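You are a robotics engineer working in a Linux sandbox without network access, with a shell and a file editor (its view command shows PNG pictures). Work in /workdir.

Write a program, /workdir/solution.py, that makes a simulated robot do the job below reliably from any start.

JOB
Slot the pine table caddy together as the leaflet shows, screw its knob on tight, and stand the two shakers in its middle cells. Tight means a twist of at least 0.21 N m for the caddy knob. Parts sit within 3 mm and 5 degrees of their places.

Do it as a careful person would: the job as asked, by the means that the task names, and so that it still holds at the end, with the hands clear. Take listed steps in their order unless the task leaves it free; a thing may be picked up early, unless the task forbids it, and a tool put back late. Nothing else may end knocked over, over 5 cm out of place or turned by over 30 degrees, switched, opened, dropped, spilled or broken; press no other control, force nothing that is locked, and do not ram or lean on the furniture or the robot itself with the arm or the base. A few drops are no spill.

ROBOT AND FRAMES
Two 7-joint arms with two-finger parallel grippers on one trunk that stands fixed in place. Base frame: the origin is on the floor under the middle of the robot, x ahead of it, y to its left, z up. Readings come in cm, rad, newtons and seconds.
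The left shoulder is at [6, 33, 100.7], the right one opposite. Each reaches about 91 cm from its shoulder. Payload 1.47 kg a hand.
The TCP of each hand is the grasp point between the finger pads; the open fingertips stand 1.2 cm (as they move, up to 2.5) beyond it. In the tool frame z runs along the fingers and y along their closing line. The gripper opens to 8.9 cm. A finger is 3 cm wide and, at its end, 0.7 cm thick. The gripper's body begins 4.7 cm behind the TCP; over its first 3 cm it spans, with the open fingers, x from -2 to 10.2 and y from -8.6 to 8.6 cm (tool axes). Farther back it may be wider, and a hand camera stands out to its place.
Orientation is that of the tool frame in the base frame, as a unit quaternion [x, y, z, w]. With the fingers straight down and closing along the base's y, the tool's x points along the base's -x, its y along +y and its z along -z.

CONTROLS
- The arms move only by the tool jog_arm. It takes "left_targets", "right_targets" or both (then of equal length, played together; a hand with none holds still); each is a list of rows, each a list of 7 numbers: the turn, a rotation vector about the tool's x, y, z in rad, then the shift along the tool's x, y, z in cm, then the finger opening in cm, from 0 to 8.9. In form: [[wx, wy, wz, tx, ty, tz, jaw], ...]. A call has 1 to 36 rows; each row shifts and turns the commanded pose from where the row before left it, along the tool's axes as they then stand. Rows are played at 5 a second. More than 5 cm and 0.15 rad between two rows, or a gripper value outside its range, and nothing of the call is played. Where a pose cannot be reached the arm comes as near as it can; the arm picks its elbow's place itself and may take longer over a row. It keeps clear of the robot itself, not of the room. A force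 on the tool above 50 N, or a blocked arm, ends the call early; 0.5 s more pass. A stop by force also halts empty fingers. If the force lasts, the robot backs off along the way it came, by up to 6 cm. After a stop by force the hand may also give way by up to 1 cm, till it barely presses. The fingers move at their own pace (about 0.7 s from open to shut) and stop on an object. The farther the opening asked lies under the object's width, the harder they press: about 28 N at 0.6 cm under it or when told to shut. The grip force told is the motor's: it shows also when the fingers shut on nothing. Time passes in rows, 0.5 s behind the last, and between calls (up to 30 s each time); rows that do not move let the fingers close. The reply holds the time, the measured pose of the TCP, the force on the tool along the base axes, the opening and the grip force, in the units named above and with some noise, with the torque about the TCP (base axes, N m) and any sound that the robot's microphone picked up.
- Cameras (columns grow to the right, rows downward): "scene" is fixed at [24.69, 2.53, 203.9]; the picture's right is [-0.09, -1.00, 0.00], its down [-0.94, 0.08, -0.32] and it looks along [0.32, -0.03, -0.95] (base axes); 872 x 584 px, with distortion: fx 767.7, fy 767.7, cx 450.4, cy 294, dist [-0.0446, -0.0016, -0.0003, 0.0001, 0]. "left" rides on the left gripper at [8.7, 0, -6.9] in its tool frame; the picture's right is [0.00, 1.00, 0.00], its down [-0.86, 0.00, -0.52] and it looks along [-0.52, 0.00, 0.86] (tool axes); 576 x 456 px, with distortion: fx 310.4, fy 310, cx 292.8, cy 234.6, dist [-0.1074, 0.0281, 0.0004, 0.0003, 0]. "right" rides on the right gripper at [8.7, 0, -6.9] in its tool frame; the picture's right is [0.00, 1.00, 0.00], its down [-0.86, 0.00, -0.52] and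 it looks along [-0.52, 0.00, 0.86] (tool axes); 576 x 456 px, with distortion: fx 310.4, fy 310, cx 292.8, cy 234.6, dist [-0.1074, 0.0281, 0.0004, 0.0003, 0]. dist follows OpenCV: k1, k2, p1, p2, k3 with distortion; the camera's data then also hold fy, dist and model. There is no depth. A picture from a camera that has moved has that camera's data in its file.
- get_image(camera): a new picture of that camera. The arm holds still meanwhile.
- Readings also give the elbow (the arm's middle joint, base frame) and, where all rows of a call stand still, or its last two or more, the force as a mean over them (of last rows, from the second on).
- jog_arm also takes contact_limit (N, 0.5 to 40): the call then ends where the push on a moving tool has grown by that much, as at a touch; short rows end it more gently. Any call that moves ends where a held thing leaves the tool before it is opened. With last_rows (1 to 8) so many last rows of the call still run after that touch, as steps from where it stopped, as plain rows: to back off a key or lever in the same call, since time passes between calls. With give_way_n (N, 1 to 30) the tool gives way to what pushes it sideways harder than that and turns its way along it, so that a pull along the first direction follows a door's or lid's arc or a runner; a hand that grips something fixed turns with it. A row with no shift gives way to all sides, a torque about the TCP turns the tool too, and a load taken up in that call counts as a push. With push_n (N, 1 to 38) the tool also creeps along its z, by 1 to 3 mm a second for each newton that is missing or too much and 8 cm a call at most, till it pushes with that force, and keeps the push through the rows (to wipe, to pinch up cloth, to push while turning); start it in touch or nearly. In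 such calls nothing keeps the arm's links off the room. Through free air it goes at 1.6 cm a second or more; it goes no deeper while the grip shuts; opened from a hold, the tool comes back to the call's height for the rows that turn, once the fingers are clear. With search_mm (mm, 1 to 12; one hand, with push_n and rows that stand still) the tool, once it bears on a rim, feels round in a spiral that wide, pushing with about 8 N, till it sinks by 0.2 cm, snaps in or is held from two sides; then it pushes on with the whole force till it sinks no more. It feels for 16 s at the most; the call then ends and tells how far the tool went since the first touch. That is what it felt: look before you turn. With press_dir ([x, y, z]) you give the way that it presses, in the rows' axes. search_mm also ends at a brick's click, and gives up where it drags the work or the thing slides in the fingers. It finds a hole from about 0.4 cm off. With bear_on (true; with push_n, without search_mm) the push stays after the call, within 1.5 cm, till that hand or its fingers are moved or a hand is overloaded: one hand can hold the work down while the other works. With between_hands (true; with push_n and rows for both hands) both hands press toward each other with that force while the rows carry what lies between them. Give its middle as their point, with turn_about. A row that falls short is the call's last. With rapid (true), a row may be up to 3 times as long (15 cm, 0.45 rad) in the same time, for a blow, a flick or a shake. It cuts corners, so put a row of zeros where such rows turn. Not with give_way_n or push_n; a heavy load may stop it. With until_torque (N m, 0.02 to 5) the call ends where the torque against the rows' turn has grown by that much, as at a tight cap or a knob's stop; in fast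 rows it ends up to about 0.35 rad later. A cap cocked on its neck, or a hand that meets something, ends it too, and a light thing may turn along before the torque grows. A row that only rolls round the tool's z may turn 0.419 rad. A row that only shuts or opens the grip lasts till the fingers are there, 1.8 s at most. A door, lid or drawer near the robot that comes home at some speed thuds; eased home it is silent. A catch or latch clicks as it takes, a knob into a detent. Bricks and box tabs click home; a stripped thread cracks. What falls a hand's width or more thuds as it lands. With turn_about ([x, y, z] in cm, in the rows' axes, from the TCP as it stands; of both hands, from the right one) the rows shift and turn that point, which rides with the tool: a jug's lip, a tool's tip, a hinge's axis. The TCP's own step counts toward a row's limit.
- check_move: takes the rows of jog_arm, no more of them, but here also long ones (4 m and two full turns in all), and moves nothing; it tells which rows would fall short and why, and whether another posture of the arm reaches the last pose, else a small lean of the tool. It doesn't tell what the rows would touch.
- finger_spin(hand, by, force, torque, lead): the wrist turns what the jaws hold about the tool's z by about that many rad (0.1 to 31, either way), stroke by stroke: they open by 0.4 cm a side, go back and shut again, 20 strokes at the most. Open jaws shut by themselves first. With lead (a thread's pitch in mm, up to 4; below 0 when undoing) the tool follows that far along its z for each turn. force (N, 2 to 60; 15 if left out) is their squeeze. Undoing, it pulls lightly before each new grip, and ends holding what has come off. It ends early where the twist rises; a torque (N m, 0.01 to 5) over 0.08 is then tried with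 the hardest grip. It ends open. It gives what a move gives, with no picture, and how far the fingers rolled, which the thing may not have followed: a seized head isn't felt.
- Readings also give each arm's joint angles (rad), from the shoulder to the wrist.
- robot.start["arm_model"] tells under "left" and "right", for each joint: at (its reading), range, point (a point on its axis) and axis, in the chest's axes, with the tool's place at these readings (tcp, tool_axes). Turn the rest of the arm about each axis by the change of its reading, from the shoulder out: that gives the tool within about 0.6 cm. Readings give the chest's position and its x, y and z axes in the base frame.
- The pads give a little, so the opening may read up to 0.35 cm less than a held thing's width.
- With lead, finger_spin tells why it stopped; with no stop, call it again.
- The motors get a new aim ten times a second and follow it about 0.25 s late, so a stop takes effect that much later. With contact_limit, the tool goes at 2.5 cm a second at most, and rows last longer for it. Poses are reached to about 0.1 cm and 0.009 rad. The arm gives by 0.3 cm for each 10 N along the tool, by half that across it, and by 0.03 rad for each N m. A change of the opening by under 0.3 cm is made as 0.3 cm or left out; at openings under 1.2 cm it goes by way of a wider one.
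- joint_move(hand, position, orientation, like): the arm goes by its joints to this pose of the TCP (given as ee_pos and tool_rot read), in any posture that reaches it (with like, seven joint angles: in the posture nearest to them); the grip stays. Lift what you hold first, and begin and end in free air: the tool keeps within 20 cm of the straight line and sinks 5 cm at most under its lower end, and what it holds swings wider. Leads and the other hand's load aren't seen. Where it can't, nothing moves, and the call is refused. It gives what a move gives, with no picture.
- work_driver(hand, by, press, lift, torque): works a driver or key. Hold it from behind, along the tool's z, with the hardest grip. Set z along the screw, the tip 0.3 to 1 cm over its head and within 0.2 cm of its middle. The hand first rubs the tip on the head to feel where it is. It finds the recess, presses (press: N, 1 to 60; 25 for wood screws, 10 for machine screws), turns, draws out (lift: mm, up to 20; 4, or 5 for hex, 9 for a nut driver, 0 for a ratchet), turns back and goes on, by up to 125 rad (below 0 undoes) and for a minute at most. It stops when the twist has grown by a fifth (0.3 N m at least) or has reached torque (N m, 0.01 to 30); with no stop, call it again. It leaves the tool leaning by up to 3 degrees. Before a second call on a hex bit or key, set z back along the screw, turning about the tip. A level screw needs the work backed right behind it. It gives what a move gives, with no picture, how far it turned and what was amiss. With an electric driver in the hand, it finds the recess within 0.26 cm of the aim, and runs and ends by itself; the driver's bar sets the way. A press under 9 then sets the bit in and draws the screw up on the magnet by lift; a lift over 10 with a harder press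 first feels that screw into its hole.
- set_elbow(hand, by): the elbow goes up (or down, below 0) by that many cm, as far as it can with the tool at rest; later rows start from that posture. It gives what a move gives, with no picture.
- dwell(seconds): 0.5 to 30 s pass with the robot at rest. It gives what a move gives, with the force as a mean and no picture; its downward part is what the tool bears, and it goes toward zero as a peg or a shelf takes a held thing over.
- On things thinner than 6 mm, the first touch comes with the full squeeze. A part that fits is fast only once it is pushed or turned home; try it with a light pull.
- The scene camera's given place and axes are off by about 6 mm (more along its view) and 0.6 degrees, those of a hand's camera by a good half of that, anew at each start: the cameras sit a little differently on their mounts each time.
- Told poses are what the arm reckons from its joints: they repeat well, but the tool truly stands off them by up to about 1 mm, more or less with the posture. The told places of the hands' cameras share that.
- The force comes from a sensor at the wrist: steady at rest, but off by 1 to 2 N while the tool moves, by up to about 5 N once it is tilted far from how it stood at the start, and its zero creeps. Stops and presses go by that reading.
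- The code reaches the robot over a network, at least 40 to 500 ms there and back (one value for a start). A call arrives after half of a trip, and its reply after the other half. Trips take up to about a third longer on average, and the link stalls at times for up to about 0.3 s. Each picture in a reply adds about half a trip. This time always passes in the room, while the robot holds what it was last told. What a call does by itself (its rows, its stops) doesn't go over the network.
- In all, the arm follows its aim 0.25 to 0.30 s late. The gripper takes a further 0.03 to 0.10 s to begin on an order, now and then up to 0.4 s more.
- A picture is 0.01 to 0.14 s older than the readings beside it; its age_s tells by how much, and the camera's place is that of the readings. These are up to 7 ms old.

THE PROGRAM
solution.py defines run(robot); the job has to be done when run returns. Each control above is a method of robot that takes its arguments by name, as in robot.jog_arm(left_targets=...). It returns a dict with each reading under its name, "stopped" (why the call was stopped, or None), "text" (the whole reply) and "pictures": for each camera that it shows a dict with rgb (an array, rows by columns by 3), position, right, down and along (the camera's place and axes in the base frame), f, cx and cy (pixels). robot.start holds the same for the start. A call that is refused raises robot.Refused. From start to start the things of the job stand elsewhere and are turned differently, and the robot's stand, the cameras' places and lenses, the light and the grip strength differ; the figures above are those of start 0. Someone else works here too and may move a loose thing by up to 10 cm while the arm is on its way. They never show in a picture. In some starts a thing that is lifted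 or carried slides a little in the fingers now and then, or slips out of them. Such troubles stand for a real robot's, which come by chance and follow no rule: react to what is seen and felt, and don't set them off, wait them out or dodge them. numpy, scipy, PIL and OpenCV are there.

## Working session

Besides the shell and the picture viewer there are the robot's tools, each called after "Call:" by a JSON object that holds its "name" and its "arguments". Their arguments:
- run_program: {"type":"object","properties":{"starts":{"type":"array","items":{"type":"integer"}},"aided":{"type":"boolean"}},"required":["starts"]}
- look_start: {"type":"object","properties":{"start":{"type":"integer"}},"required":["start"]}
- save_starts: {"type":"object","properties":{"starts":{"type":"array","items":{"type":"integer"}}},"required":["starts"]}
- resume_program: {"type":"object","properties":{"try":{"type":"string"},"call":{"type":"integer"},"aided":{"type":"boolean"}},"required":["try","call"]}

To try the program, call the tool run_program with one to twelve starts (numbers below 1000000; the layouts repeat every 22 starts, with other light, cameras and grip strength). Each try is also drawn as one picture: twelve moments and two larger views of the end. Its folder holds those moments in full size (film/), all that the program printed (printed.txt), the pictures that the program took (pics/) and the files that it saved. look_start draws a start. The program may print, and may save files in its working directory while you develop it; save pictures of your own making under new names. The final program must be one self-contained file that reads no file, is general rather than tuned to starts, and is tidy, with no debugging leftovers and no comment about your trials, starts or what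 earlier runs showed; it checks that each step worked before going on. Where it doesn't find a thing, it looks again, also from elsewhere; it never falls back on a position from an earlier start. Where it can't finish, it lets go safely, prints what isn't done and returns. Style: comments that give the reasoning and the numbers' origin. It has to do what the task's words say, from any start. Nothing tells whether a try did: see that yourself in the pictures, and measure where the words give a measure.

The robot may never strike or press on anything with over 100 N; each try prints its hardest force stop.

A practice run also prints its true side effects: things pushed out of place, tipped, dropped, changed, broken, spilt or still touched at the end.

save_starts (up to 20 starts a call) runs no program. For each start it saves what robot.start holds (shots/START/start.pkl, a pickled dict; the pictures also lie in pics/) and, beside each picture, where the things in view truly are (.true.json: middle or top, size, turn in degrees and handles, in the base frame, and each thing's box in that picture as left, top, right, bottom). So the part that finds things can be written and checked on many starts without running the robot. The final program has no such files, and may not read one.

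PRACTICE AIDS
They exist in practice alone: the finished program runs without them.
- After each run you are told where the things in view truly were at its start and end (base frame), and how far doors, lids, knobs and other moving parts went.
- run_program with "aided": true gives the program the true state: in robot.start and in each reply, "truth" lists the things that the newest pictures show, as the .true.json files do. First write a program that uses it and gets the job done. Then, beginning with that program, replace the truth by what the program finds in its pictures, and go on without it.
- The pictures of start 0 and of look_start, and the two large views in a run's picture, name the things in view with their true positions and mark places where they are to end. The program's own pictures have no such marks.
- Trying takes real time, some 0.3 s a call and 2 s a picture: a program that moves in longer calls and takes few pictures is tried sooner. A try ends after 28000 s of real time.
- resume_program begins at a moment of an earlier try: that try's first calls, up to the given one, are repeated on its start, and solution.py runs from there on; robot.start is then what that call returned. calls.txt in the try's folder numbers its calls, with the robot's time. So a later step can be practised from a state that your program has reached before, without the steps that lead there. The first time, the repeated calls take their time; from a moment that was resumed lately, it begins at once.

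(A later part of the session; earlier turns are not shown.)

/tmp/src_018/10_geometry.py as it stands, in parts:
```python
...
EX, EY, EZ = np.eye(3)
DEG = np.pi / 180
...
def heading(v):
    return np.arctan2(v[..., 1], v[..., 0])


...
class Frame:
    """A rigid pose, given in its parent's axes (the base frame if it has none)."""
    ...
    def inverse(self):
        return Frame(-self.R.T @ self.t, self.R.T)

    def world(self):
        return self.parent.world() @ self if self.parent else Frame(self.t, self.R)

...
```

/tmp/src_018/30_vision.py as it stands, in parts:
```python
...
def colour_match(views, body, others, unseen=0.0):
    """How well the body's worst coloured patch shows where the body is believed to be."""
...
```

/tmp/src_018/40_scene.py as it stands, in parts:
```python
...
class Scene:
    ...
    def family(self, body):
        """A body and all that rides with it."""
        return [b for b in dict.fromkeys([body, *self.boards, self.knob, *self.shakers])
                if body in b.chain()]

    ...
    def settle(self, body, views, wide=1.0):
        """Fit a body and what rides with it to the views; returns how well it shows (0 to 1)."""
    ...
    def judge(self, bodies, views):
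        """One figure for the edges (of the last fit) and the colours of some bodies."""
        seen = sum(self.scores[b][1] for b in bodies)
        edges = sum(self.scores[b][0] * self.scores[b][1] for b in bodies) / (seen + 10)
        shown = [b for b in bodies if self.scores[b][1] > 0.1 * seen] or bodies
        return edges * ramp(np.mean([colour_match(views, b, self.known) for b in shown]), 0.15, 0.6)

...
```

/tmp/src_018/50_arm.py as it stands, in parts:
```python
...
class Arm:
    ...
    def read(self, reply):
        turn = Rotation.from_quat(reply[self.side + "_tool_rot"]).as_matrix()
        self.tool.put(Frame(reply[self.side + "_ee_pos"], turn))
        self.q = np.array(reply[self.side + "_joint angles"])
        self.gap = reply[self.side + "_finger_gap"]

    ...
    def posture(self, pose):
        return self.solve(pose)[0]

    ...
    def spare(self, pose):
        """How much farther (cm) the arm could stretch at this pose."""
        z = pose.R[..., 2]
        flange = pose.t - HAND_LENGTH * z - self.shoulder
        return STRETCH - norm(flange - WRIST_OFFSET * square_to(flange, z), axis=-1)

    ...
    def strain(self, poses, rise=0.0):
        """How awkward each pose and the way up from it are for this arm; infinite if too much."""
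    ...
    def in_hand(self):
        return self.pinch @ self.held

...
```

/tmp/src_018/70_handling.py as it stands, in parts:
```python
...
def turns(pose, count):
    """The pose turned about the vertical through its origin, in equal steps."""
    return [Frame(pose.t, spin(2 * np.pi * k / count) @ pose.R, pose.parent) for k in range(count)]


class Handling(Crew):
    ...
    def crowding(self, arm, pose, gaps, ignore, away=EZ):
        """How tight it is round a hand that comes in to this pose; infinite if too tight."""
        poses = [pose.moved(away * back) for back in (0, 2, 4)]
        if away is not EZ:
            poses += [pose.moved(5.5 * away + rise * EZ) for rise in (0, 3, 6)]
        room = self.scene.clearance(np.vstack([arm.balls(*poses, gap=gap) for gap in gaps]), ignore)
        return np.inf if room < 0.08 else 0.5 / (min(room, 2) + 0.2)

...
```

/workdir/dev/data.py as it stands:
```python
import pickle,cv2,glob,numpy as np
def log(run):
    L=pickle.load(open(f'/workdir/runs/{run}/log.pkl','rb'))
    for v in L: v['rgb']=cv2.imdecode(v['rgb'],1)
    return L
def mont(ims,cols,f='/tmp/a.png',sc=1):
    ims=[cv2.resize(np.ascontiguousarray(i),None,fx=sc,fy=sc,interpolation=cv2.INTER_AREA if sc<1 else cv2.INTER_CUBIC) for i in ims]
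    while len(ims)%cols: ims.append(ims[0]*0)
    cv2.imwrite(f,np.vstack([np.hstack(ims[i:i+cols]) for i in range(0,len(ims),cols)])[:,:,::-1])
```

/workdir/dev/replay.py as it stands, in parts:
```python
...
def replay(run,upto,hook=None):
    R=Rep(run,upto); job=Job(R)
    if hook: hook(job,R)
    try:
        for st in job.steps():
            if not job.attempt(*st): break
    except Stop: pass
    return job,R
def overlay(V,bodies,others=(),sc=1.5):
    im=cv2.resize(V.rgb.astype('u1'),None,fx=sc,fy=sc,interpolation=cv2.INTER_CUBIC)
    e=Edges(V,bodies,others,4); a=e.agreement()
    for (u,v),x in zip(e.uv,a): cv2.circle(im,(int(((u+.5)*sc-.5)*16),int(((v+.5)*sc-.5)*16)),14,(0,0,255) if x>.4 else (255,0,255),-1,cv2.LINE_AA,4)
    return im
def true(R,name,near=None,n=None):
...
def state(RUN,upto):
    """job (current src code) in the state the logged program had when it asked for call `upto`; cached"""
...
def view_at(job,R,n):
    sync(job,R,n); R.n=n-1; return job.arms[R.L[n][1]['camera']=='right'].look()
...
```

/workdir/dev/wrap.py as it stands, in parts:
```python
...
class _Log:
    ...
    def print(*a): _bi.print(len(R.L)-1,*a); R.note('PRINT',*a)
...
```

View /tmp/a.png

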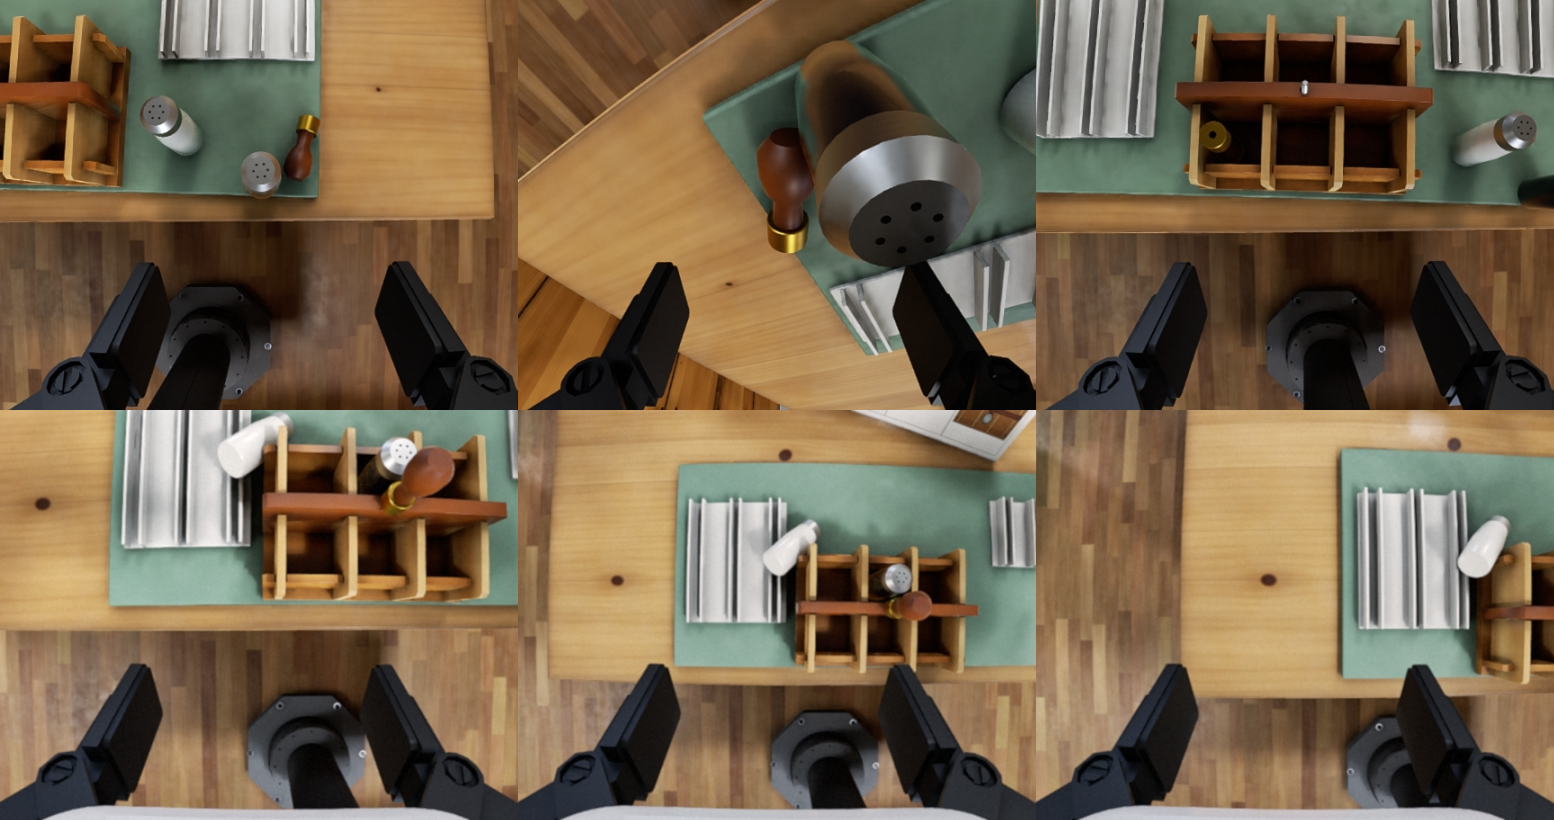

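```bash
cd /workdir; cat > dev/tr.sh <<'E'
#!/bin/bash
# dev/tr.sh RUN from to [q]
awk -v a=$2 -v b=$3 '$1>=a && $1<=b' /workdir/runs/$1*/trace.txt | sed -E 's/>_play2//; s/>go>move//; s/>move / /; s/ [a-z_>]*>([a-z_]+>[a-z_]+>[a-z_]+)( |$)/ \1 /; s/ jog//; s/STOP stopped in row [0-9]+ \([a-z ]+\): the f.*/STOPF/; s/\{.contact_limit.: ([0-9]+)\}/c\1/; s/ Tz [-0-9.]+//; s/([0-9]\.[0-9])[0-9]/\1/g; s/ F [-0-9. ]+ q/ q/' | { [ -n "$4" ] && cat || sed -E 's/ q [-0-9. ]+/ /'; } | cut -c1-150
E
dev/tr.sh 018_start62 216 232; echo ...; dev/tr.sh 018_start62 300 338 | grep -v ' pic '; echo; dev/tr.sh 018_start48 248 296 q | grep -v ' pic '
```

```text
216 t408 pic r locate>overview>look 
217 t416 l take>withdraw>travel  p 49.9 49.0 100.7 g 8.8 
218 t421 r fit_in>take>travel  p 58.0 -25.2 82.6 g 8.8 
219 t421 pic r take>look>look 
220 t423 r fit_in>take>close_on  p 58.1 -24.8 82.6 g 3.8 
221 t426 r fit_in>take>close_on c6 p 58.1 -25.0 78.2 g 3.8 
222 t427 r take>close_on>set_jaw  p 58.1 -25.0 78.3 g 2.4 
223 t429 r fit_in>take>close_on  p 58.1 -24.8 82.7 g 3.8 
224 t434 r fit_in>take>travel  p 58.1 -25.0 82.9 g 8.8 
225 t434 pic r take>look>look 
226 t439 r fit_in>take>travel  p 58.1 -25.0 82.9 g 8.8 
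227 t439 pic r take>look>look 
228 t441 l take_stock>overview>travel  p 57.9 27.3 107.5 g 8.8 
229 t441 pic l take_stock>overview>look 
230 t447 r take_stock>overview>travel  p 56.2 -13.5 107.6 g 8.8 
231 t447 pic r take_stock>overview>look 
232 t455 l take>withdraw>travel  p 49.9 48.9 100.7 g 8.8 
...
302 t624 r fit_in>lower>feel c5 p 63.7 5.6 89.6 g 2.8 STOPF
303 t625 r fit_in>lower>feel c5 p 63.7 5.5 89.6 g 2.8 STOPF
304 t626 r place_knob>bring>fit_in  p 63.7 5.7 90.3 g 2.8 
305 t627 r place_knob>bring>fit_in  p 63.7 5.7 90.3 g 2.8 
306 t629 r fit_in>lower>feel c5 p 63.7 5.7 89.6 g 2.8 STOPF
307 t630 r fit_in>lower>feel c5 p 63.7 5.7 89.7 g 2.8 STOPF
308 t632 r place_knob>bring>fit_in  p 63.5 5.6 90.2 g 2.8 
309 t633 r place_knob>bring>fit_in  p 63.5 5.6 90.3 g 2.8 
310 t634 r fit_in>lower>feel c5 p 63.6 5.7 89.6 g 2.8 STOPF
311 t636 r fit_in>lower>feel c5 p 63.6 5.6 89.6 g 2.8 STOPF
312 t637 r place_knob>bring>fit_in  p 63.5 5.5 90.2 g 2.8 
313 t638 r place_knob>bring>fit_in  p 63.6 5.4 90.3 g 2.8 
314 t640 r fit_in>lower>feel c5 p 63.6 5.5 89.8 g 2.8 STOPF
315 t642 r fit_in>lower>feel c5 p 63.6 5.6 89.7 g 2.8 STOPF
316 t643 r fit_in>lower>feel c5 p 63.6 5.6 89.6 g 2.8 STOPF
317 t644 r fit_in>lower>feel c5 p 63.6 5.5 89.6 g 2.8 STOPF
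318 t645 r place_knob>bring>fit_in  p 63.6 5.5 90.2 g 2.8 
319 t646 r place_knob>bring>fit_in  p 63.7 5.4 90.3 g 2.8 
320 t648 r fit_in>lower>feel c5 p 63.7 5.5 89.6 g 2.8 STOPF
321 t650 r fit_in>lower>feel c5 p 63.7 5.4 89.6 g 2.8 STOPF
322 t651 r place_knob>bring>fit_in  p 63.8 5.5 90.3 g 2.8 
323 t652 r place_knob>bring>fit_in  p 63.8 5.5 90.2 g 2.8 
324 t654 r fit_in>lower>feel c5 p 63.8 5.5 89.6 g 2.8 STOPF
325 t656 r fit_in>lower>feel c5 p 63.7 5.5 89.6 g 2.8 STOPF
326 t657 r place_knob>bring>fit_in  p 63.8 5.6 90.2 g 2.8 
327 t658 r place_knob>bring>fit_in  p 63.7 5.6 90.2 g 2.8 
328 t660 r fit_in>lower>feel c5 p 63.8 5.6 89.6 g 2.8 STOPF
329 t661 r fit_in>lower>feel c5 p 63.8 5.6 89.6 g 2.8 STOPF
330 t663 r place_knob>bring>fit_in  p 63.8 5.6 90.7 g 2.8 
333 t665 r bring>fit_in>line_up  p 63.7 5.5 90.3 g 2.8 
336 t667 r bring>fit_in>line_up  p 63.8 5.5 90.3 g 2.8 
337 t668 r bring>fit_in>line_up  p 63.6 5.5 90.2 g 2.8 
338 t670 r fit_in>lower>feel c5 p 63.8 5.5 89.9 g 2.8 STOPF

250 t448 l bring>fit_in>line_up  p 61.4 9.5 91.3 g 3.0 q -0.1 1.2 0.3 0.7 0.9 1.9 -2.3 
253 t450 l bring>fit_in>line_up  p 61.4 9.4 91.3 g 3.0 q -0.1 1.2 0.3 0.7 0.8 1.9 -2.6 
256 t453 l bring>fit_in>line_up  p 61.3 9.4 91.3 g 3.0 q -0.1 1.4 0.8 0.4 0.3 2.0 -2.5 
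256 t453 PRINT put the knob on the post: the left hand didn't arrive: it fell short
257 t461 l overview>withdraw>travel  p 71.1 47.8 89.6 g 3.0 q -0.1 0.7 -0.0 1.1 0.0 1.2 -0.2 
258 t463 r take_stock>overview>travel  p 54.8 26.3 107.3 g 8.8 q 0.9 0.8 0.1 0.7 -0.6 1.1 1.1 
260 t466 r take_stock>overview>travel  p 54.6 -14.7 107.2 g 8.8 q 0.4 -0.2 -0.0 2.1 -0.3 0.7 0.6 
262 t474 l bring>fit_in>travel  p 60.9 9.6 92.9 g 3.0 q -0.4 1.1 0.7 1.2 0.7 1.5 -2.0 
263 t478 r fit_in>post_watcher>travel  p 66.2 -5.5 95.2 g 8.8 q 0.2 0.8 -0.2 0.9 0.9 1.6 -1.9 
266 t480 l bring>fit_in>line_up  p 61.0 9.7 91.4 g 3.0 q -0.4 1.0 0.7 1.3 0.7 1.4 -2.1 
269 t483 l bring>fit_in>line_up  p 61.0 9.7 91.3 g 3.0 q -0.4 1.1 0.7 1.2 0.7 1.5 -2.1 
272 t486 l bring>fit_in>line_up  p 61.3 9.6 91.3 g 3.0 q -0.3 1.2 0.7 0.9 0.6 1.7 -2.0 
275 t489 l bring>fit_in>line_up  p 61.2 9.6 91.4 g 3.0 q -0.4 1.1 0.7 1.1 0.7 1.6 -2.0 
276 t492 l fit_in>lower>feel c5 p 61.1 9.6 89.8 g 3.0 q -0.4 1.2 0.7 1.1 0.6 1.6 -2.1 STOPF
277 t495 l bring>fit_in>release  p 61.1 9.6 99.7 g 5.4 q -0.4 1.0 0.7 1.2 0.7 1.6 -1.9 
278 t496 l fit_in>release>set_jaw  p 61.1 9.6 99.7 g 8.8 q -0.4 1.0 0.7 1.2 0.7 1.6 -1.9 
280 t496 == put the knob on the post True
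281 t498 l withdraw>travel>swing_over  p 61.1 9.6 101.0 g 8.8 q -0.4 1.0 0.7 1.2 0.7 1.6 -1.9 
282 t500 joi l travel>swing_over>swing_to  p 58.5 25.6 92.6 g 8.8 q -0.3 0.4 0.3 1.7 0.4 1.2 -0.9 
283 t502 joi l travel>swing_over>swing_to  p 49.9 49.0 100.9 g 8.8 q -0.3 -0.2 -0.0 2.2 -0.0 0.8 0.0 
284 t503 l tighten_knob>withdraw>travel  p 50.0 48.8 100.6 g 8.8 q -0.3 -0.2 0.0 2.2 -0.0 0.8 0.0 
285 t505 r hold_caddy>travel>swing_over  p 66.2 -5.5 101.0 g 8.8 q 0.2 0.8 -0.2 0.8 0.9 1.7 -1.8 
286 t507 joi r travel>swing_over>swing_to  p 62.0 -11.4 97.1 g 8.8 q 0.4 0.3 -0.0 1.5 -0.0 1.1 -0.2 
287 t510 joi r travel>swing_over>swing_to  p 50.7 -2.0 101.0 g 8.8 q 0.6 -0.0 0.0 2.2 -1.0 0.5 1.4 
288 t512 r tighten_knob>hold_caddy>travel  p 50.7 -2.0 87.5 g 8.8 q 0.6 0.1 0.0 2.2 -1.5 0.4 2.0 
290 t514 r _attempt>tighten_knob>hold_caddy  p 50.4 -1.8 86.6 g 2.8 q 0.6 0.1 0.0 2.2 -1.5 0.4 2.0 
291 t517 r tighten_knob>hold_caddy>feel c6 p 50.7 -1.9 81.6 g 2.8 q 0.6 0.3 0.0 2.2 -1.7 0.4 2.2 
292 t518 r tighten_knob>hold_caddy>set_jaw  p 50.6 -1.9 81.6 g 0.8 q 0.6 0.3 0.0 2.2 -1.7 0.4 2.2 
293 t522 l _attempt>tighten_knob>travel  p 60.2 8.3 95.1 g 8.8 q 0.1 0.4 0.3 1.4 -0.1 1.2 2.3 
294 t522 PRINT screw the knob tight: the knob isn't on its post
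295 t524 r _attempt>let_go_of_all  p 50.5 -2.0 87.0 g 2.3 q 0.6 0.1 0.0 2.2 -1.5 0.4 2.0 
296 t526 r _attempt>let_go_of_all>set_jaw  p 50.6 -2.0 87.0 g 8.8 q 0.6 0.1 0.0 2.2 -1.5 0.4 2.0 
```

```bash
cd /workdir; dev/tr.sh 018_start48 236 250 q | grep -v ' pic '; cat > /tmp/t6.py <<'E'
exec(open('/workdir/dev/replay.py').read())
job,R=state('018_start48',249); s=job.scene; a=job.arms[0]
seat=Frame(EZ*9.2,parent=s.floor); back=a.in_hand().inverse()
for p in turns(seat,24):
    t=p.world()@back; c=a.strain([t],1.9)[0]
    if c<99: print('%4.0f'%(heading(t.R[:,2])/DEG),'%.1f spare %.1f'%(c,a.spare(t)),'%.1f'%job.crowding(a,t,(3,4.2),[s.knob]),a.posture(t),t.R[2])
job,R=state('018_start48',294); s=job.scene; v=view_at(job,R,294)
print(s.knob.world().t,s.floor.t,true(R,'knob',n=294)['centre'],true(R,'floor',n=294)['centre'])
im0=overlay(v,s.family(s.floor),s.known,1.3)
print(s.settle(s.floor,[v]),s.judge([s.knob],[v]),s.scores[s.knob],colour_match([v],s.knob,s.known),s.knob.world().t,s.floor.t)
mont([im0,overlay(v,s.family(s.floor),s.known,1.3)],2,'/tmp/a.png',1)
E
python /tmp/t6.py 2>&1 | grep -v -E "INJECT|slot in|stop at"
```

```text
236 t420 == slot in the middle rail True
237 t425 l fit_in>take>travel  p 71.3 47.8 87.9 g 8.8 q 0.0 0.8 -0.4 1.1 0.3 1.2 -0.3 
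238 t427 l fit_in>take>travel  p 71.2 47.9 81.0 g 8.8 q 0.0 0.9 -0.3 1.2 0.3 1.0 -0.3 
240 t429 l fit_in>take>close_on  p 71.2 47.8 81.0 g 5.2 q 0.0 0.8 -0.3 1.2 0.3 1.0 -0.3 
241 t432 l fit_in>take>close_on c6 p 71.2 47.8 76.6 g 5.2 q 0.0 0.9 -0.3 1.2 0.3 0.9 -0.4 
242 t433 l take>close_on>set_jaw  p 71.2 47.8 76.6 g 3.0 q 0.0 0.9 -0.3 1.2 0.3 0.9 -0.4 
243 t435 l bring>fit_in>take  p 71.2 47.8 79.1 g 3.0 q 0.0 0.9 -0.3 1.2 0.3 1.0 -0.4 
244 t443 l bring>fit_in>travel  p 61.0 9.4 93.0 g 3.0 q -0.1 1.1 0.3 1.0 1.0 1.8 -2.1 
247 t445 l bring>fit_in>line_up  p 61.3 9.6 91.3 g 3.0 q -0.1 1.2 0.3 0.7 0.9 1.9 -2.0 
250 t448 l bring>fit_in>line_up  p 61.4 9.5 91.3 g 3.0 q -0.1 1.2 0.3 0.7 0.9 1.9 -2.3 
-124 3.8 spare -0.0 0.2 [-0.01  1.29  0.    0.75  1.21  2.07 -2.14] [ 1.    0.   -0.06]
-109 3.6 spare 6.8 0.3 [-0.03  0.95  0.    1.34  1.28  1.8  -2.33] [ 1.    0.   -0.06]
 -94 4.2 spare 13.7 0.5 [-0.03  0.74  0.    1.7   1.45  1.59 -2.44] [ 1.    0.   -0.06]
 -79 4.9 spare 20.3 0.5 [ 0.    0.58  0.    1.98  1.7   1.41 -2.56] [ 1.    0.   -0.06]
 -64 4.2 spare 25.8 0.2 [-0.    0.92  0.    1.89 -1.16 -1.37  0.29] [ 1.    0.   -0.06]
 -49 4.1 spare 29.1 0.2 [ 0.11  0.83  0.    2.16 -0.76 -1.4   0.11] [ 1.    0.   -0.06]
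  11 4.5 spare 27.1 0.2 [ 0.82  0.89  0.    1.99  1.04 -1.37 -0.21] [ 1.    0.   -0.06]
  41 5.3 spare 15.9 0.2 [ 0.86  0.69  0.    1.8  -1.53  1.52  2.49] [ 1.    0.   -0.06]
  56 5.0 spare 9.0 0.2 [ 0.87  0.88  0.    1.47 -1.33  1.72  2.37] [ 1.    0.   -0.06]
  71 5.0 spare 2.1 0.3 [ 0.86  1.14  0.    0.99 -1.22  1.97  2.23] [ 1.    0.   -0.06]
put the knob on the post: the left hand didn't arrive: it fell short
[60.4   8.22 84.04] [60.46  8.33 74.85] [60.5, 8.2, 87.5] [60.5, 8.2, 79.7]
0.7616575758817291 0.06681691596977213 (np.float64(0.5683834202585973), 125) 0.20713225 [60.44  8.27 84.03] [60.48  8.22 74.84]
```

View /tmp/a.png

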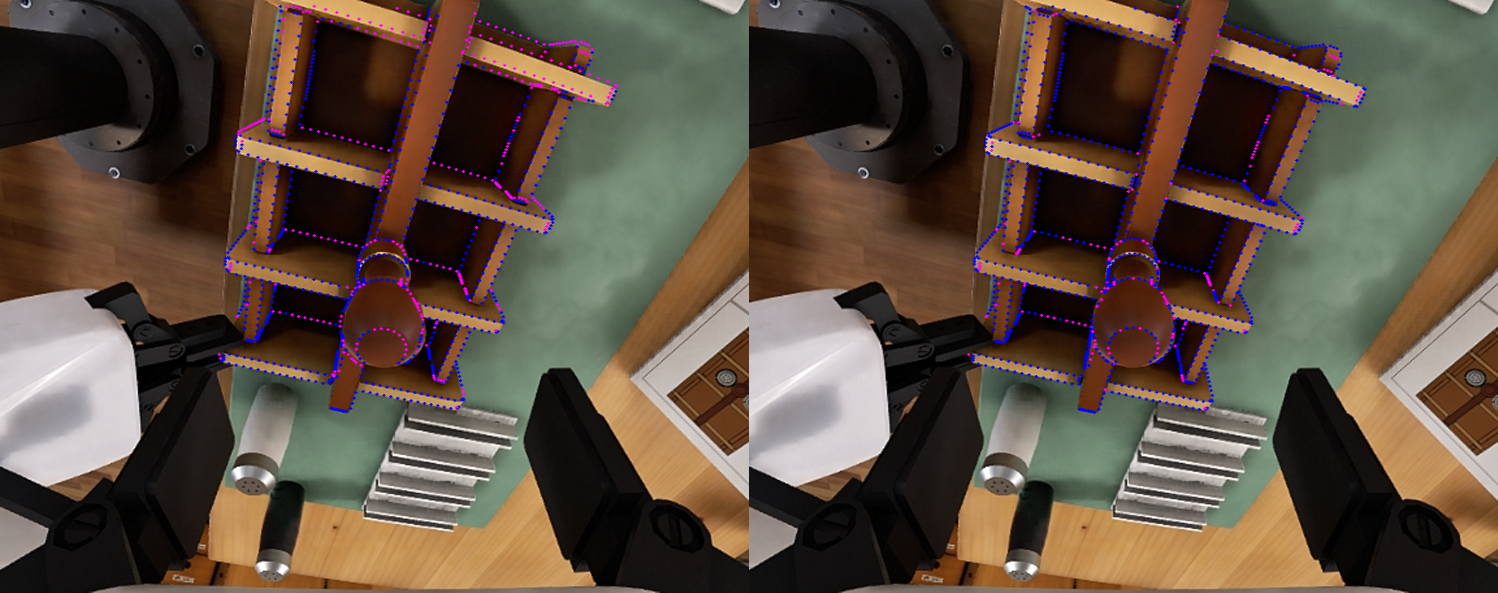

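```bash
cd /workdir; wc -l src/*; cat src/00_head.py src/10_geometry.py src/20_parts.py
```

```text
     8 src/00_head.py
   337 src/10_geometry.py
   158 src/20_parts.py
   423 src/30_vision.py
   251 src/40_scene.py
   297 src/50_arm.py
   288 src/60_crew.py
   585 src/70_handling.py
   305 src/80_job.py
  2652 total
"""Slots the pine table caddy together, screws its knob tight and stands the shakers in it.

The hand cameras find the parts by matching measured 3-D shapes to the edges and colours in
their pictures. For each part the program picks the arm and grip that suit both where it is and
where it goes, lines it up while the other hand's camera watches from the side, lowers it by
feel, and measures in fresh pictures that it sits in its place. After a slip or a surprise it
looks over the table again and repeats the step. Lengths are in cm, angles in rad.
"""
import collections
import contextlib
import functools
import itertools

import cv2
import numpy as np
from scipy.spatial import cKDTree
from scipy.spatial.distance import cdist
from scipy.spatial.transform import Rotation

EX, EY, EZ = np.eye(3)
DEG = np.pi / 180
norm = np.linalg.norm


class Trouble(Exception):
    """A step did not work out; the text says what was seen or felt."""


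# ---------------------------------------------------------------- poses

def vec(*v):
    return np.array(v, float)


def unit(v):
    return v / np.maximum(norm(v, axis=-1, keepdims=True), 1e-12)


def rot(w):
    """Rotation matrix of a rotation vector."""
    return cv2.Rodrigues(np.array(w, float))[0]


def rotvec(R):
    return Rotation.from_matrix(R).as_rotvec()


def spin(yaw):
    return rot(EZ * yaw)


def wrap(angle, period=2 * np.pi):
    return (angle + period / 2) % period - period / 2


def dot(a, b):
    return (a * b).sum(-1)


def square_to(v, axis):
    """The direction of the part of v that is square to an axis."""
    return unit(v - axis * dot(v, axis)[..., None])


def heading(v):
    return np.arctan2(v[..., 1], v[..., 0])


def angle_about(axis, a, b):
    return np.arctan2(dot(axis, np.cross(a, b)), dot(a, b))


def angle_between(a, b):
    return np.arctan2(norm(np.cross(a, b)), np.dot(a, b))


def swing(a, b):
    """The smallest rotation that takes direction a to direction b."""
    return rot(unit(np.cross(a, b)) * angle_between(a, b))


def tool_axes(yaw, tilt=0.0):
    """Fingers down, camera toward `yaw`, then the fingers swung by `tilt` toward `yaw`."""
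    return spin(yaw) @ rot(-EY * tilt) @ np.diag([1.0, -1.0, -1.0])


class Frame:
    """A rigid pose, given in its parent's axes (the base frame if it has none)."""

    pivot = np.zeros(3)     # the point, in its own axes, about which it is turned

    def __init__(self, t=(0, 0, 0), R=np.eye(3), parent=None):
        self.t, self.R, self.parent = np.array(t, float), np.array(R, float), parent

    def __matmul__(self, other):
        return Frame(self.t + self.R @ other.t, self.R @ other.R)

    def inverse(self):
        return Frame(-self.R.T @ self.t, self.R.T)

    def world(self):
        return self.parent.world() @ self if self.parent else Frame(self.t, self.R)

    def chain(self):
        return [self] + (self.parent.chain() if self.parent else [])

    def put(self, pose, parent=None):
        """Take the given base-frame pose, and from now on ride with `parent`."""
        own = parent.world().inverse() @ pose if parent else pose
        self.t, self.R, self.parent = own.t.copy(), own.R.copy(), parent

    def nudge(self, d):
        """Shift by d[:3] and turn by d[3:], both in the frame's own axes."""
        pivot = self.out(self.pivot + d[:3])
        self.R = self.R @ rot(d[3:])
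        self.t = pivot - self.R @ self.pivot

    def moved(self, d):
        return Frame(self.t + d, self.R)

    def toward(self, other, s):
        """The pose a share s of the way to the other."""
        return Frame(self.t + s * (other.t - self.t), self.R @ rot(s * rotvec(self.R.T @ other.R)))

    def apart(self, other):
        """Distance and angle to another pose."""
        cosine = (np.trace(self.R.T @ other.R) - 1) / 2
        return norm(other.t - self.t), np.arccos(np.clip(cosine, -1, 1))

    def offset_from(self, other):
        """The nudge that takes the other pose to this one."""
        return np.r_[other.into(self.out(self.pivot)) - self.pivot, rotvec(other.R.T @ self.R)]

    def out(self, p):
        return np.asarray(p) @ self.R.T + self.t

    def into(self, p):
        return (np.asarray(p) - self.t) @ self.R

    def carry(self, balls):
        """Balls (x, y, z, radius) given in this frame, in the parent's axes."""
        return np.c_[self.out(balls[:, :3]), balls[:, 3]]


def stack(poses):
    """Many poses as one Frame of arrays, for reckoning with all of them at once."""
    return Frame([p.t for p in poses], [p.R for p in poses])


# ---------------------------------------------------------------- shapes

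def rectangle(x0, x1, y0, y1):
    return [(x0, y0), (x1, y0), (x1, y1), (x0, y1)]


def circle(radius, x=0.0, y=0.0, n=24):
    return [(x + radius * np.cos(a), y + radius * np.sin(a))
            for a in np.arange(n) * 2 * np.pi / n]


def along_line(a, b, spacing, trim=0.0):
    """Evenly spread points from a to b, kept `trim` from the ends, and their direction."""
    length = norm(b - a)
    n = max(1, int(round((length - 2 * trim) / spacing)))
    s = (np.arange(n) + 0.5) / n * max(length - 2 * trim, 0) + min(trim, length / 2)
    d = (b - a) / length
    return a + s[:, None] * d, np.tile(d, (n, 1))


def box_distance(box, points):
    """Distance to a thing's bounding box, below zero inside."""
    d = np.maximum(box.low - points, points - box.high)
    return norm(np.maximum(d, 0), axis=-1) + np.minimum(d.max(-1), 0)


class Prism:
    """An outline drawn out from `lo` to `hi` along one axis.

    `pieces` are convex outlines that together fill it; they give the solid. `holes` are
    outlines cut into the `hi` face.
    """

    def __init__(self, outline, axis, lo, hi, pieces=None, holes=()):
        self.axis, self.others = axis, [i for i in range(3) if i != axis]
        lines = []
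        for loop, levels in [(outline, (lo, hi))] + [(h, (hi,)) for h in holes]:
            for a, b in zip(loop, loop[1:] + loop[:1]):
                lines += [(self._point(a, w), self._point(b, w)) for w in levels]
                if len(levels) == 2:
                    lines.append((self._point(a, lo), self._point(a, hi)))
        # Short edges get closer samples: notches alone fix a board along its length.
        samples = [along_line(a, b, 0.2 if norm(b - a) < 3.5 else 0.5, 0.12)
                   for a, b in lines]
        self.points, self.tangents = (np.vstack(s) for s in zip(*samples))
        self.solids = [self._planes(np.array(p, float), lo, hi) for p in pieces or [outline]]
        corners = np.array([self._point(p, w) for p in outline for w in (lo, hi)])
        self.low, self.high = corners.min(0), corners.max(0)
        _, kept = np.unique(np.rint(self.points / 0.8), axis=0, return_index=True)
        self.balls = np.c_[self.points[kept], np.zeros(len(kept))]

    def _point(self, p, w):
        return np.insert(np.array(p, float), self.axis, w)

    def _planes(self, loop, lo, hi):
        side = np.roll(loop, -1, 0) - loop
        normal = unit(side[:, ::-1] * [1, -1])
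        normal *= np.sign(((loop - loop.mean(0)) * normal).sum(1))[:, None]
        up = np.eye(3)[self.axis]
        return (np.vstack([np.insert(normal, self.axis, 0, axis=1), up, -up]),
                np.r_[(normal * loop).sum(1), hi, -lo])

    def edges(self, eye):
        return self.points, self.tangents

    def hides(self, eye, points):
        """Whether the solid lies between the eye and each point."""
        hidden = np.zeros(len(points), bool)
        for normals, offsets in self.solids:
            # The solid is shrunk by 0.15 mm so that it doesn't hide its own edges.
            room = offsets - 0.015 - normals @ eye
            rate = (points - eye) @ normals.T
            s = room / np.where(np.abs(rate) < 1e-9, 1e-9, rate)
            enter = np.where(rate <= -1e-9, s, 0).max(1)
            leave = np.where(rate > -1e-9, s, 1).min(1)
            hidden |= enter < leave
        return hidden

    def distance(self, points):
        return box_distance(self, points)


def block(x0, x1, y0, y1, z0, z1):
    return Prism(rectangle(x0, x1, y0, y1), 2, z0, z1)


class Turned:
    """A body of revolution about z: (height, radius) pairs, and rings that show as edges."""

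    def __init__(self, profile, rings=()):
        self.h, self.r = np.array(profile, float).T
        self.rings = rings
        self.low = vec(-self.r.max(), -self.r.max(), self.h[0])
        self.high = vec(self.r.max(), self.r.max(), self.h[-1])
        h = np.linspace(self.h[0] + 0.6 * self.r[0], self.h[-1] - 0.6 * self.r[-1], 8)
        self.balls = np.c_[0 * h, 0 * h, h, self.radius(h)]

    def radius(self, h):
        return np.interp(h, self.h, self.r)

    def band(self, h0, h1):
        """Points all round between two heights, with their outward directions."""
        h = np.repeat(np.linspace(h0, h1, 5), 16)
        out = np.tile(np.c_[circle(1, n=16), np.zeros(16)], (5, 1))
        slope = (self.radius(h + 0.04) - self.radius(h - 0.04)) / 0.08
        return (out * self.radius(h)[:, None] + EZ * h[:, None], unit(out - EZ * slope[:, None]))

    def edges(self, eye):
        points, tangents = [np.zeros((0, 3))], [np.zeros((0, 3))]
        slopes = np.diff(self.r) / np.diff(self.h)
        bends = [(h, r, below, above) for h, r, below, above
                 in zip(self.h[1:], self.r[1:], slopes, slopes[1:]) if below > above + 0.1]
        for h, r, *sides in [*self.rings, *(b for b in bends if b[:2] not in self.rings)]:
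            ring = np.array(circle(1, n=max(10, int(r * 28))))
            if sides:   # a bend shows as an outline where one of its sides faces away
                below, above = (ring @ eye[:2] > r + slope * (eye[2] - h) for slope in sides)
                ring = ring[below != above]
            points.append(np.c_[r * ring, np.full(len(ring), h)])
            tangents.append(np.c_[-ring[:, 1], ring[:, 0], np.zeros(len(ring))])
        # Between the bends, the outline is where the line of sight grazes the surface.
        h = np.arange(self.h[0] + 0.1, self.h[-1], 0.2)
        r, slope = self.radius(h), (self.radius(h + 0.04) - self.radius(h - 0.04)) / 0.08
        c = (r + slope * (eye[2] - h)) / max(np.hypot(*eye[:2]), 1e-6)
        h, r, slope, c = (v[np.abs(c) < 0.95] for v in (h, r, slope, c))
        for side in (1, -1):
            a = heading(eye) + side * np.arccos(c)
            p = np.c_[r * np.cos(a), r * np.sin(a), h]
            points.append(p)
            tangents.append(unit(np.cross(np.c_[np.cos(a), np.sin(a), -slope], p - eye)))
        return np.vstack(points), np.vstack(tangents)

    def hides(self, eye, points):
        # Test each ray where it is nearest to the axis, and in slices along the axis.
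        d = points - eye
        levels = np.linspace(self.h[0] + 0.05, self.h[-1] - 0.05, 24)
        nearest = -(d[:, :2] @ eye[:2]) / np.maximum((d[:, :2] ** 2).sum(1), 1e-9)
        s = np.c_[nearest, (levels - eye[2]) / np.where(np.abs(d[:, 2:]) < 1e-6, 1e-6, d[:, 2:])]
        p = eye + np.clip(s, 0, 1)[..., None] * d[:, None]
        return (self.distance(p) < -0.04).any(1)

    def distance(self, points):
        h = points[..., 2]
        side = np.hypot(points[..., 0], points[..., 1]) - self.radius(h)
        end = np.maximum(self.h[0] - h, h - self.h[-1])
        return (np.hypot(np.maximum(side, 0), np.maximum(end, 0))
                + np.minimum(np.maximum(side, end), 0))


class Body(Frame):
    """A thing in the room: its shapes and where it is believed to be."""

    def __init__(self, name, shapes, t=(0, 0, 0), R=np.eye(3), parent=None, patches=()):
        super().__init__(t, R, parent)
        self.name, self.shapes = name, shapes
        self.patches = patches      # (colour, points, normals) on its surface
        self.low = np.min([s.low for s in shapes], 0)
        self.high = np.max([s.high for s in shapes], 0)
        self.pivot = (shapes[0].low + shapes[0].high) / 2
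        self.balls = np.vstack([s.balls for s in shapes])   # its rough form, for keeping clear
        self.home = None            # where it belongs in the thing that it rides with
        self.play = np.zeros(6)     # how far it can move about there
        self.tipped = False         # whether it may rest at a slant

    def middle(self):
        return self.world().out(self.pivot)

    def top(self):
        return (self.world().carry(self.balls) @ vec(0, 0, 1, 1)).max()

    def edges(self, eye):
        """Points on its edges and outlines, with their directions, in the base frame."""
        pose = self.world()
        points, tangents = map(np.vstack, zip(*(s.edges(pose.into(eye)) for s in self.shapes)))
        return pose.out(points), tangents @ pose.R.T

    def hides(self, eye, points):
        pose = self.world()
        eye, points = pose.into(eye), pose.into(points)
        # Only rays that pass through the bounding box need the exact test.
        d = points - eye
        d = np.where(np.abs(d) < 1e-9, 1e-9, d)
        a, b = (self.low - eye) / d, (self.high - eye) / d
        near = np.maximum(np.minimum(a, b).max(1), 0) < np.minimum(np.maximum(a, b).min(1), 1)
        hidden = np.zeros(len(points), bool)
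        if near.any():
            hidden[near] = np.any([s.hides(eye, points[near]) for s in self.shapes], 0)
        return hidden

    def distance(self, points):
        """Distance to the body; beyond 8 cm only that to its bounding box."""
        points = self.world().into(points)
        distance = box_distance(self, points)
        near = distance < 8
        if near.any():
            distance[near] = np.min([s.distance(points[near]) for s in self.shapes], 0)
        return distance


# ---------------------------------------------------------------- the kit, measured (cm)

FLOOR_THICK, POST_TOP = 1.4, 10.1
RAIL_AT = 6.8                       # side rails' distance from the floor's long axis
CROSS_AT = (-10.2, -3.4, 3.4, 10.2)  # cross boards' places along that axis
NOTCH, CHAMFER, TAB = 0.95, 0.25, 1.0
MAT_THICK = 1.2
SHAKER_HEIGHT, KNOB_HEIGHT = 9.6, 7.2


def comb(length, notches, width, edge, root, corner):
    """The convex teeth of one notched edge of a board, from height `root` to `edge`."""
    way = np.sign(edge - root)
    ends = [-length / 2] + [x + s * width / 2 for x in notches for s in (-1, 1)] + [length / 2]
    teeth = []
    for a, b in zip(ends[::2], ends[1::2]):
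        ca, cb = (corner if abs(x) == length / 2 else CHAMFER for x in (a, b))
        tooth = [(a, root), (a, edge - way * ca), (a + ca, edge),
                 (b - cb, edge), (b, edge - way * cb), (b, root)]
        teeth.append(list(dict.fromkeys(tooth)))
    return teeth


def board_shape(length, thick, lower, upper):
    """A board on edge (x along it, z up) from the teeth of its lower and upper edges."""
    bottom, top = sum(lower, []), sum(upper, [])
    z0, z1 = bottom[0][1], top[0][1]
    if bottom[0][0] > -length / 2:
        bottom = [(-length / 2, z0)] + bottom + [(length / 2, z0)]
    else:
        bottom = bottom[1:-1]
    deep = [[(x, z + 0.1 * way * (z == root)) for x, z in tooth]
            for teeth, way, root in ((lower, 1, z0), (upper, -1, z1)) for tooth in teeth]
    web = [rectangle(-length / 2, length / 2, z0, z1)]
    return Prism(bottom + top[-2:0:-1], 1, -thick / 2, thick / 2, web + deep)


def tab(x):
    return [(x + dx, z) for dx, z in [(-1.45, TAB), (-1.45, CHAMFER), (CHAMFER - 1.45, 0),
                                      (1.45 - CHAMFER, 0), (1.45, CHAMFER), (1.45, TAB)]]


# Each part's origin is the middle of its underside.
SIDE_RAIL = [board_shape(24, 0.8, [tab(-6.8), tab(6.8)],
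                         comb(24, CROSS_AT, NOTCH, 5.6, 3.3, 0.45))]
CROSS_BOARD = [board_shape(17, 0.8, comb(17, (-RAIL_AT, RAIL_AT), NOTCH, 0, 2.3, 0),
                           comb(17, (0,), 1.55, 6.0, 3.0, 0.45))]
MIDDLE_RAIL = [board_shape(24, 1.4, comb(24, CROSS_AT, NOTCH, 0, 3.0, 0),
                           comb(24, (), 0, 7.2, 5.0, 0.45)),
               Turned([(7.1, 0.0), (7.2, 0.0)], [(7.2, 0.4)])]
FLOOR = [Prism(rectangle(-12, 12, -8.5, 8.5), 2, 0, FLOOR_THICK,
               holes=[rectangle(x - 1.525, x + 1.525, y - NOTCH / 2, y + NOTCH / 2)
                      for x in (-6.8, 6.8) for y in (-RAIL_AT, RAIL_AT)]),
         Turned([(FLOOR_THICK, 0.3), (POST_TOP, 0.3)])]
MAT = [block(-16.5, 16.5, -36, 36, -MAT_THICK, 0)]    # origin in its top
SHAKER = [Turned([(0, 1.83), (0.3, 1.98), (4.9, 1.95), (8.0, 1.7), (9.05, 1.74), (9.6, 1.2)],
                 [(0, 1.83), (7.95, 1.72), (9.05, 1.74), (9.6, 1.2)])]
KNOB = [Turned([(0, 1.17), (1.8, 1.17), (1.81, 0.87), (3.5, 0.78), (4.5, 1.33), (5.8, 1.57),
                (6.7, 1.38), (7.2, 0.87)], [(0, 1.17), (1.8, 1.17), (7.2, 0.87)])]
RACK_BASE = 0.5

# Play as standard deviations (cm, rad): slots are 1.5 to 2 mm wider than the boards.
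RACK_PLAY = vec(0.15, 0.05, 0.02, 1 * DEG, 0.1 * DEG, 0.3 * DEG)
JOINT_PLAY = vec(0.04, 0.04, 0.02, 0.7 * DEG, 0.1 * DEG, 0.2 * DEG)


def flat_patch(colour, xs, ys, zs, normal):
    points = np.array(list(itertools.product(xs, ys, zs)), float)
    return colour, points, np.tile(normal, (len(points), 1))


def new_floor():
    slots = [x + d for x in (-6.8, 6.8) for d in (-0.8, 0, 0.8)]
    return Body("caddy floor", FLOOR, patches=[
        flat_patch("wood", (-11, -4, 4, 11), (-7.8, -3, 3, 7.8), [FLOOR_THICK], EZ),
        flat_patch("dark", slots, (-RAIL_AT, RAIL_AT), [FLOOR_THICK], EZ)])


def new_board(name, shapes):
    length, half, height = shapes[0].high
    xs = [s * x for x in (1.6, 2.4, 4.6, 5.6, 8.0, 9.0) for s in (-1, 1) if x < length - 0.4]
    faces = [flat_patch("wood", xs, [0], [height], EZ)]
    faces += [flat_patch("wood", xs, [s * half], (2, height - 1), s * EY) for s in (-1, 1)]
    return Body(name, shapes, patches=[("wood", *(np.vstack([f[k] for f in faces]) for k in (1, 2)))])


def new_rack(name, length, width, boards):
    """A rack with its boards, given as (name, shapes, place across the rack)."""
    shapes = [block(-length / 2, length / 2, -width / 2, width / 2, 0, RACK_BASE)]
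    for _, board, y in boards:
        for s in (-1, 1):
            rib = y + s * (board[0].high[1] + 0.3)
            shapes.append(block(-length / 2, length / 2, rib - 0.2, rib + 0.2, RACK_BASE, 2.1))
    between = [(a[2] + b[2]) / 2 for a, b in zip(boards, boards[1:])]
    rack = Body(name, shapes, patches=[flat_patch("grey", (-4, -2, 0, 2, 4), between, [RACK_BASE], EZ)])
    parts = [new_board(part, board) for part, board, _ in boards]
    for part, (_, _, y) in zip(parts, boards):
        part.home, part.play = Frame((0, y, RACK_BASE)), RACK_PLAY
        part.put(part.home, rack)
    return rack, parts


def new_shaker():
    """Salt and pepper look the same from above and may go into either cell."""
    lid = flat_patch("grey", (-0.9, 0, 0.9), (-0.2, 0.2), [SHAKER_HEIGHT], EZ)
    cap = (np.vstack(pair) for pair in zip(lid[1:], SHAKER[0].band(8.6, 9.5)))
    return Body("shaker", SHAKER, patches=[("spice", *SHAKER[0].band(1.5, 7)), ("grey", *cap)])


def new_knob():
    return Body("knob", KNOB, patches=[("brass", *KNOB[0].band(0.3, 1.5)),
                                       ("red", *KNOB[0].band(3.8, 6.9))])


OPEN = 8.9


def fingertip(gap):
    """How far the tips stand beyond the TCP: they swing on 5.5 cm links, from 1.2 to 2.5 cm."""
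    return np.sqrt(5.5 ** 2 - (gap / 2 - 0.85) ** 2) - 3.0


@functools.lru_cache(None)
def hand_shapes(gap):
    """What a hand hides in pictures (tool frame), a little too large."""
    tip = fingertip(gap)
    shapes = [block(-3.9, 3.9, -5.2, 5.2, -27, -6.0), block(-2.2, 3.3, -4.3, 4.3, -6, -4.3)]
    for s in (1, -1):
        finger = rectangle(0, 0.9, tip - 4.3, tip + 0.1)
        link = [(0, tip - 2.6), (1.6, tip - 2.6), (5.6 - gap / 2.6, -7), (-gap / 4, -7)]
        shapes += [Prism([(s * (gap / 2 + y), z) for y, z in outline], 0, -half, half)
                   for outline, half in ((finger, 1.6), (link, 1.5))]
    return shapes


# A hand without its fingers, as balls (x, y, z, radius) in its tool frame.
PALM = np.array([*((x, y, -5.7, 1.0) for x in (-1, 2) for y in (-3, -1, 1, 3)),      # front face
                 *((0, y, -6.7, 2.0) for y in (-2, 0, 2)),
                 *((0.3, y, -9, 2.6) for y in (-3.3, 3.3)),
                 *((0, 0, z, 4.3) for z in (-12, -15.5, -19, -22.5)),                # housing
                 *((-4.4, y, z, 1.9) for y in (-1.2, 1.2) for z in (-9.5, -12.5)),   # its side box
                 (9.4, 0, -8.1, 2.4), (6.5, 0, -11, 1.8)])                           # camera


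@functools.lru_cache(None)
def hand_balls(gap):
    """The whole hand as balls: palm, fingers and their links."""
    tip, balls = fingertip(gap), list(PALM)
    for s in (1, -1):
        for back in np.arange(5) * 0.7:
            r = 0.38 + 0.06 * back
            balls += [(x, s * (gap / 2 + r), tip - 0.35 - back, r)
                      for x in np.linspace(r - 1.55, 1.55 - r, 4)]
        for y, back, r in ((1.1, 4.3, 1.1), (1.9, 5.4, 1.4), (2.7, 6.6, 1.5)):
            balls += [(x, s * (gap / 2 + y), tip - back, r) for x in (-0.5, 0.5)]
    return np.array(balls)
```

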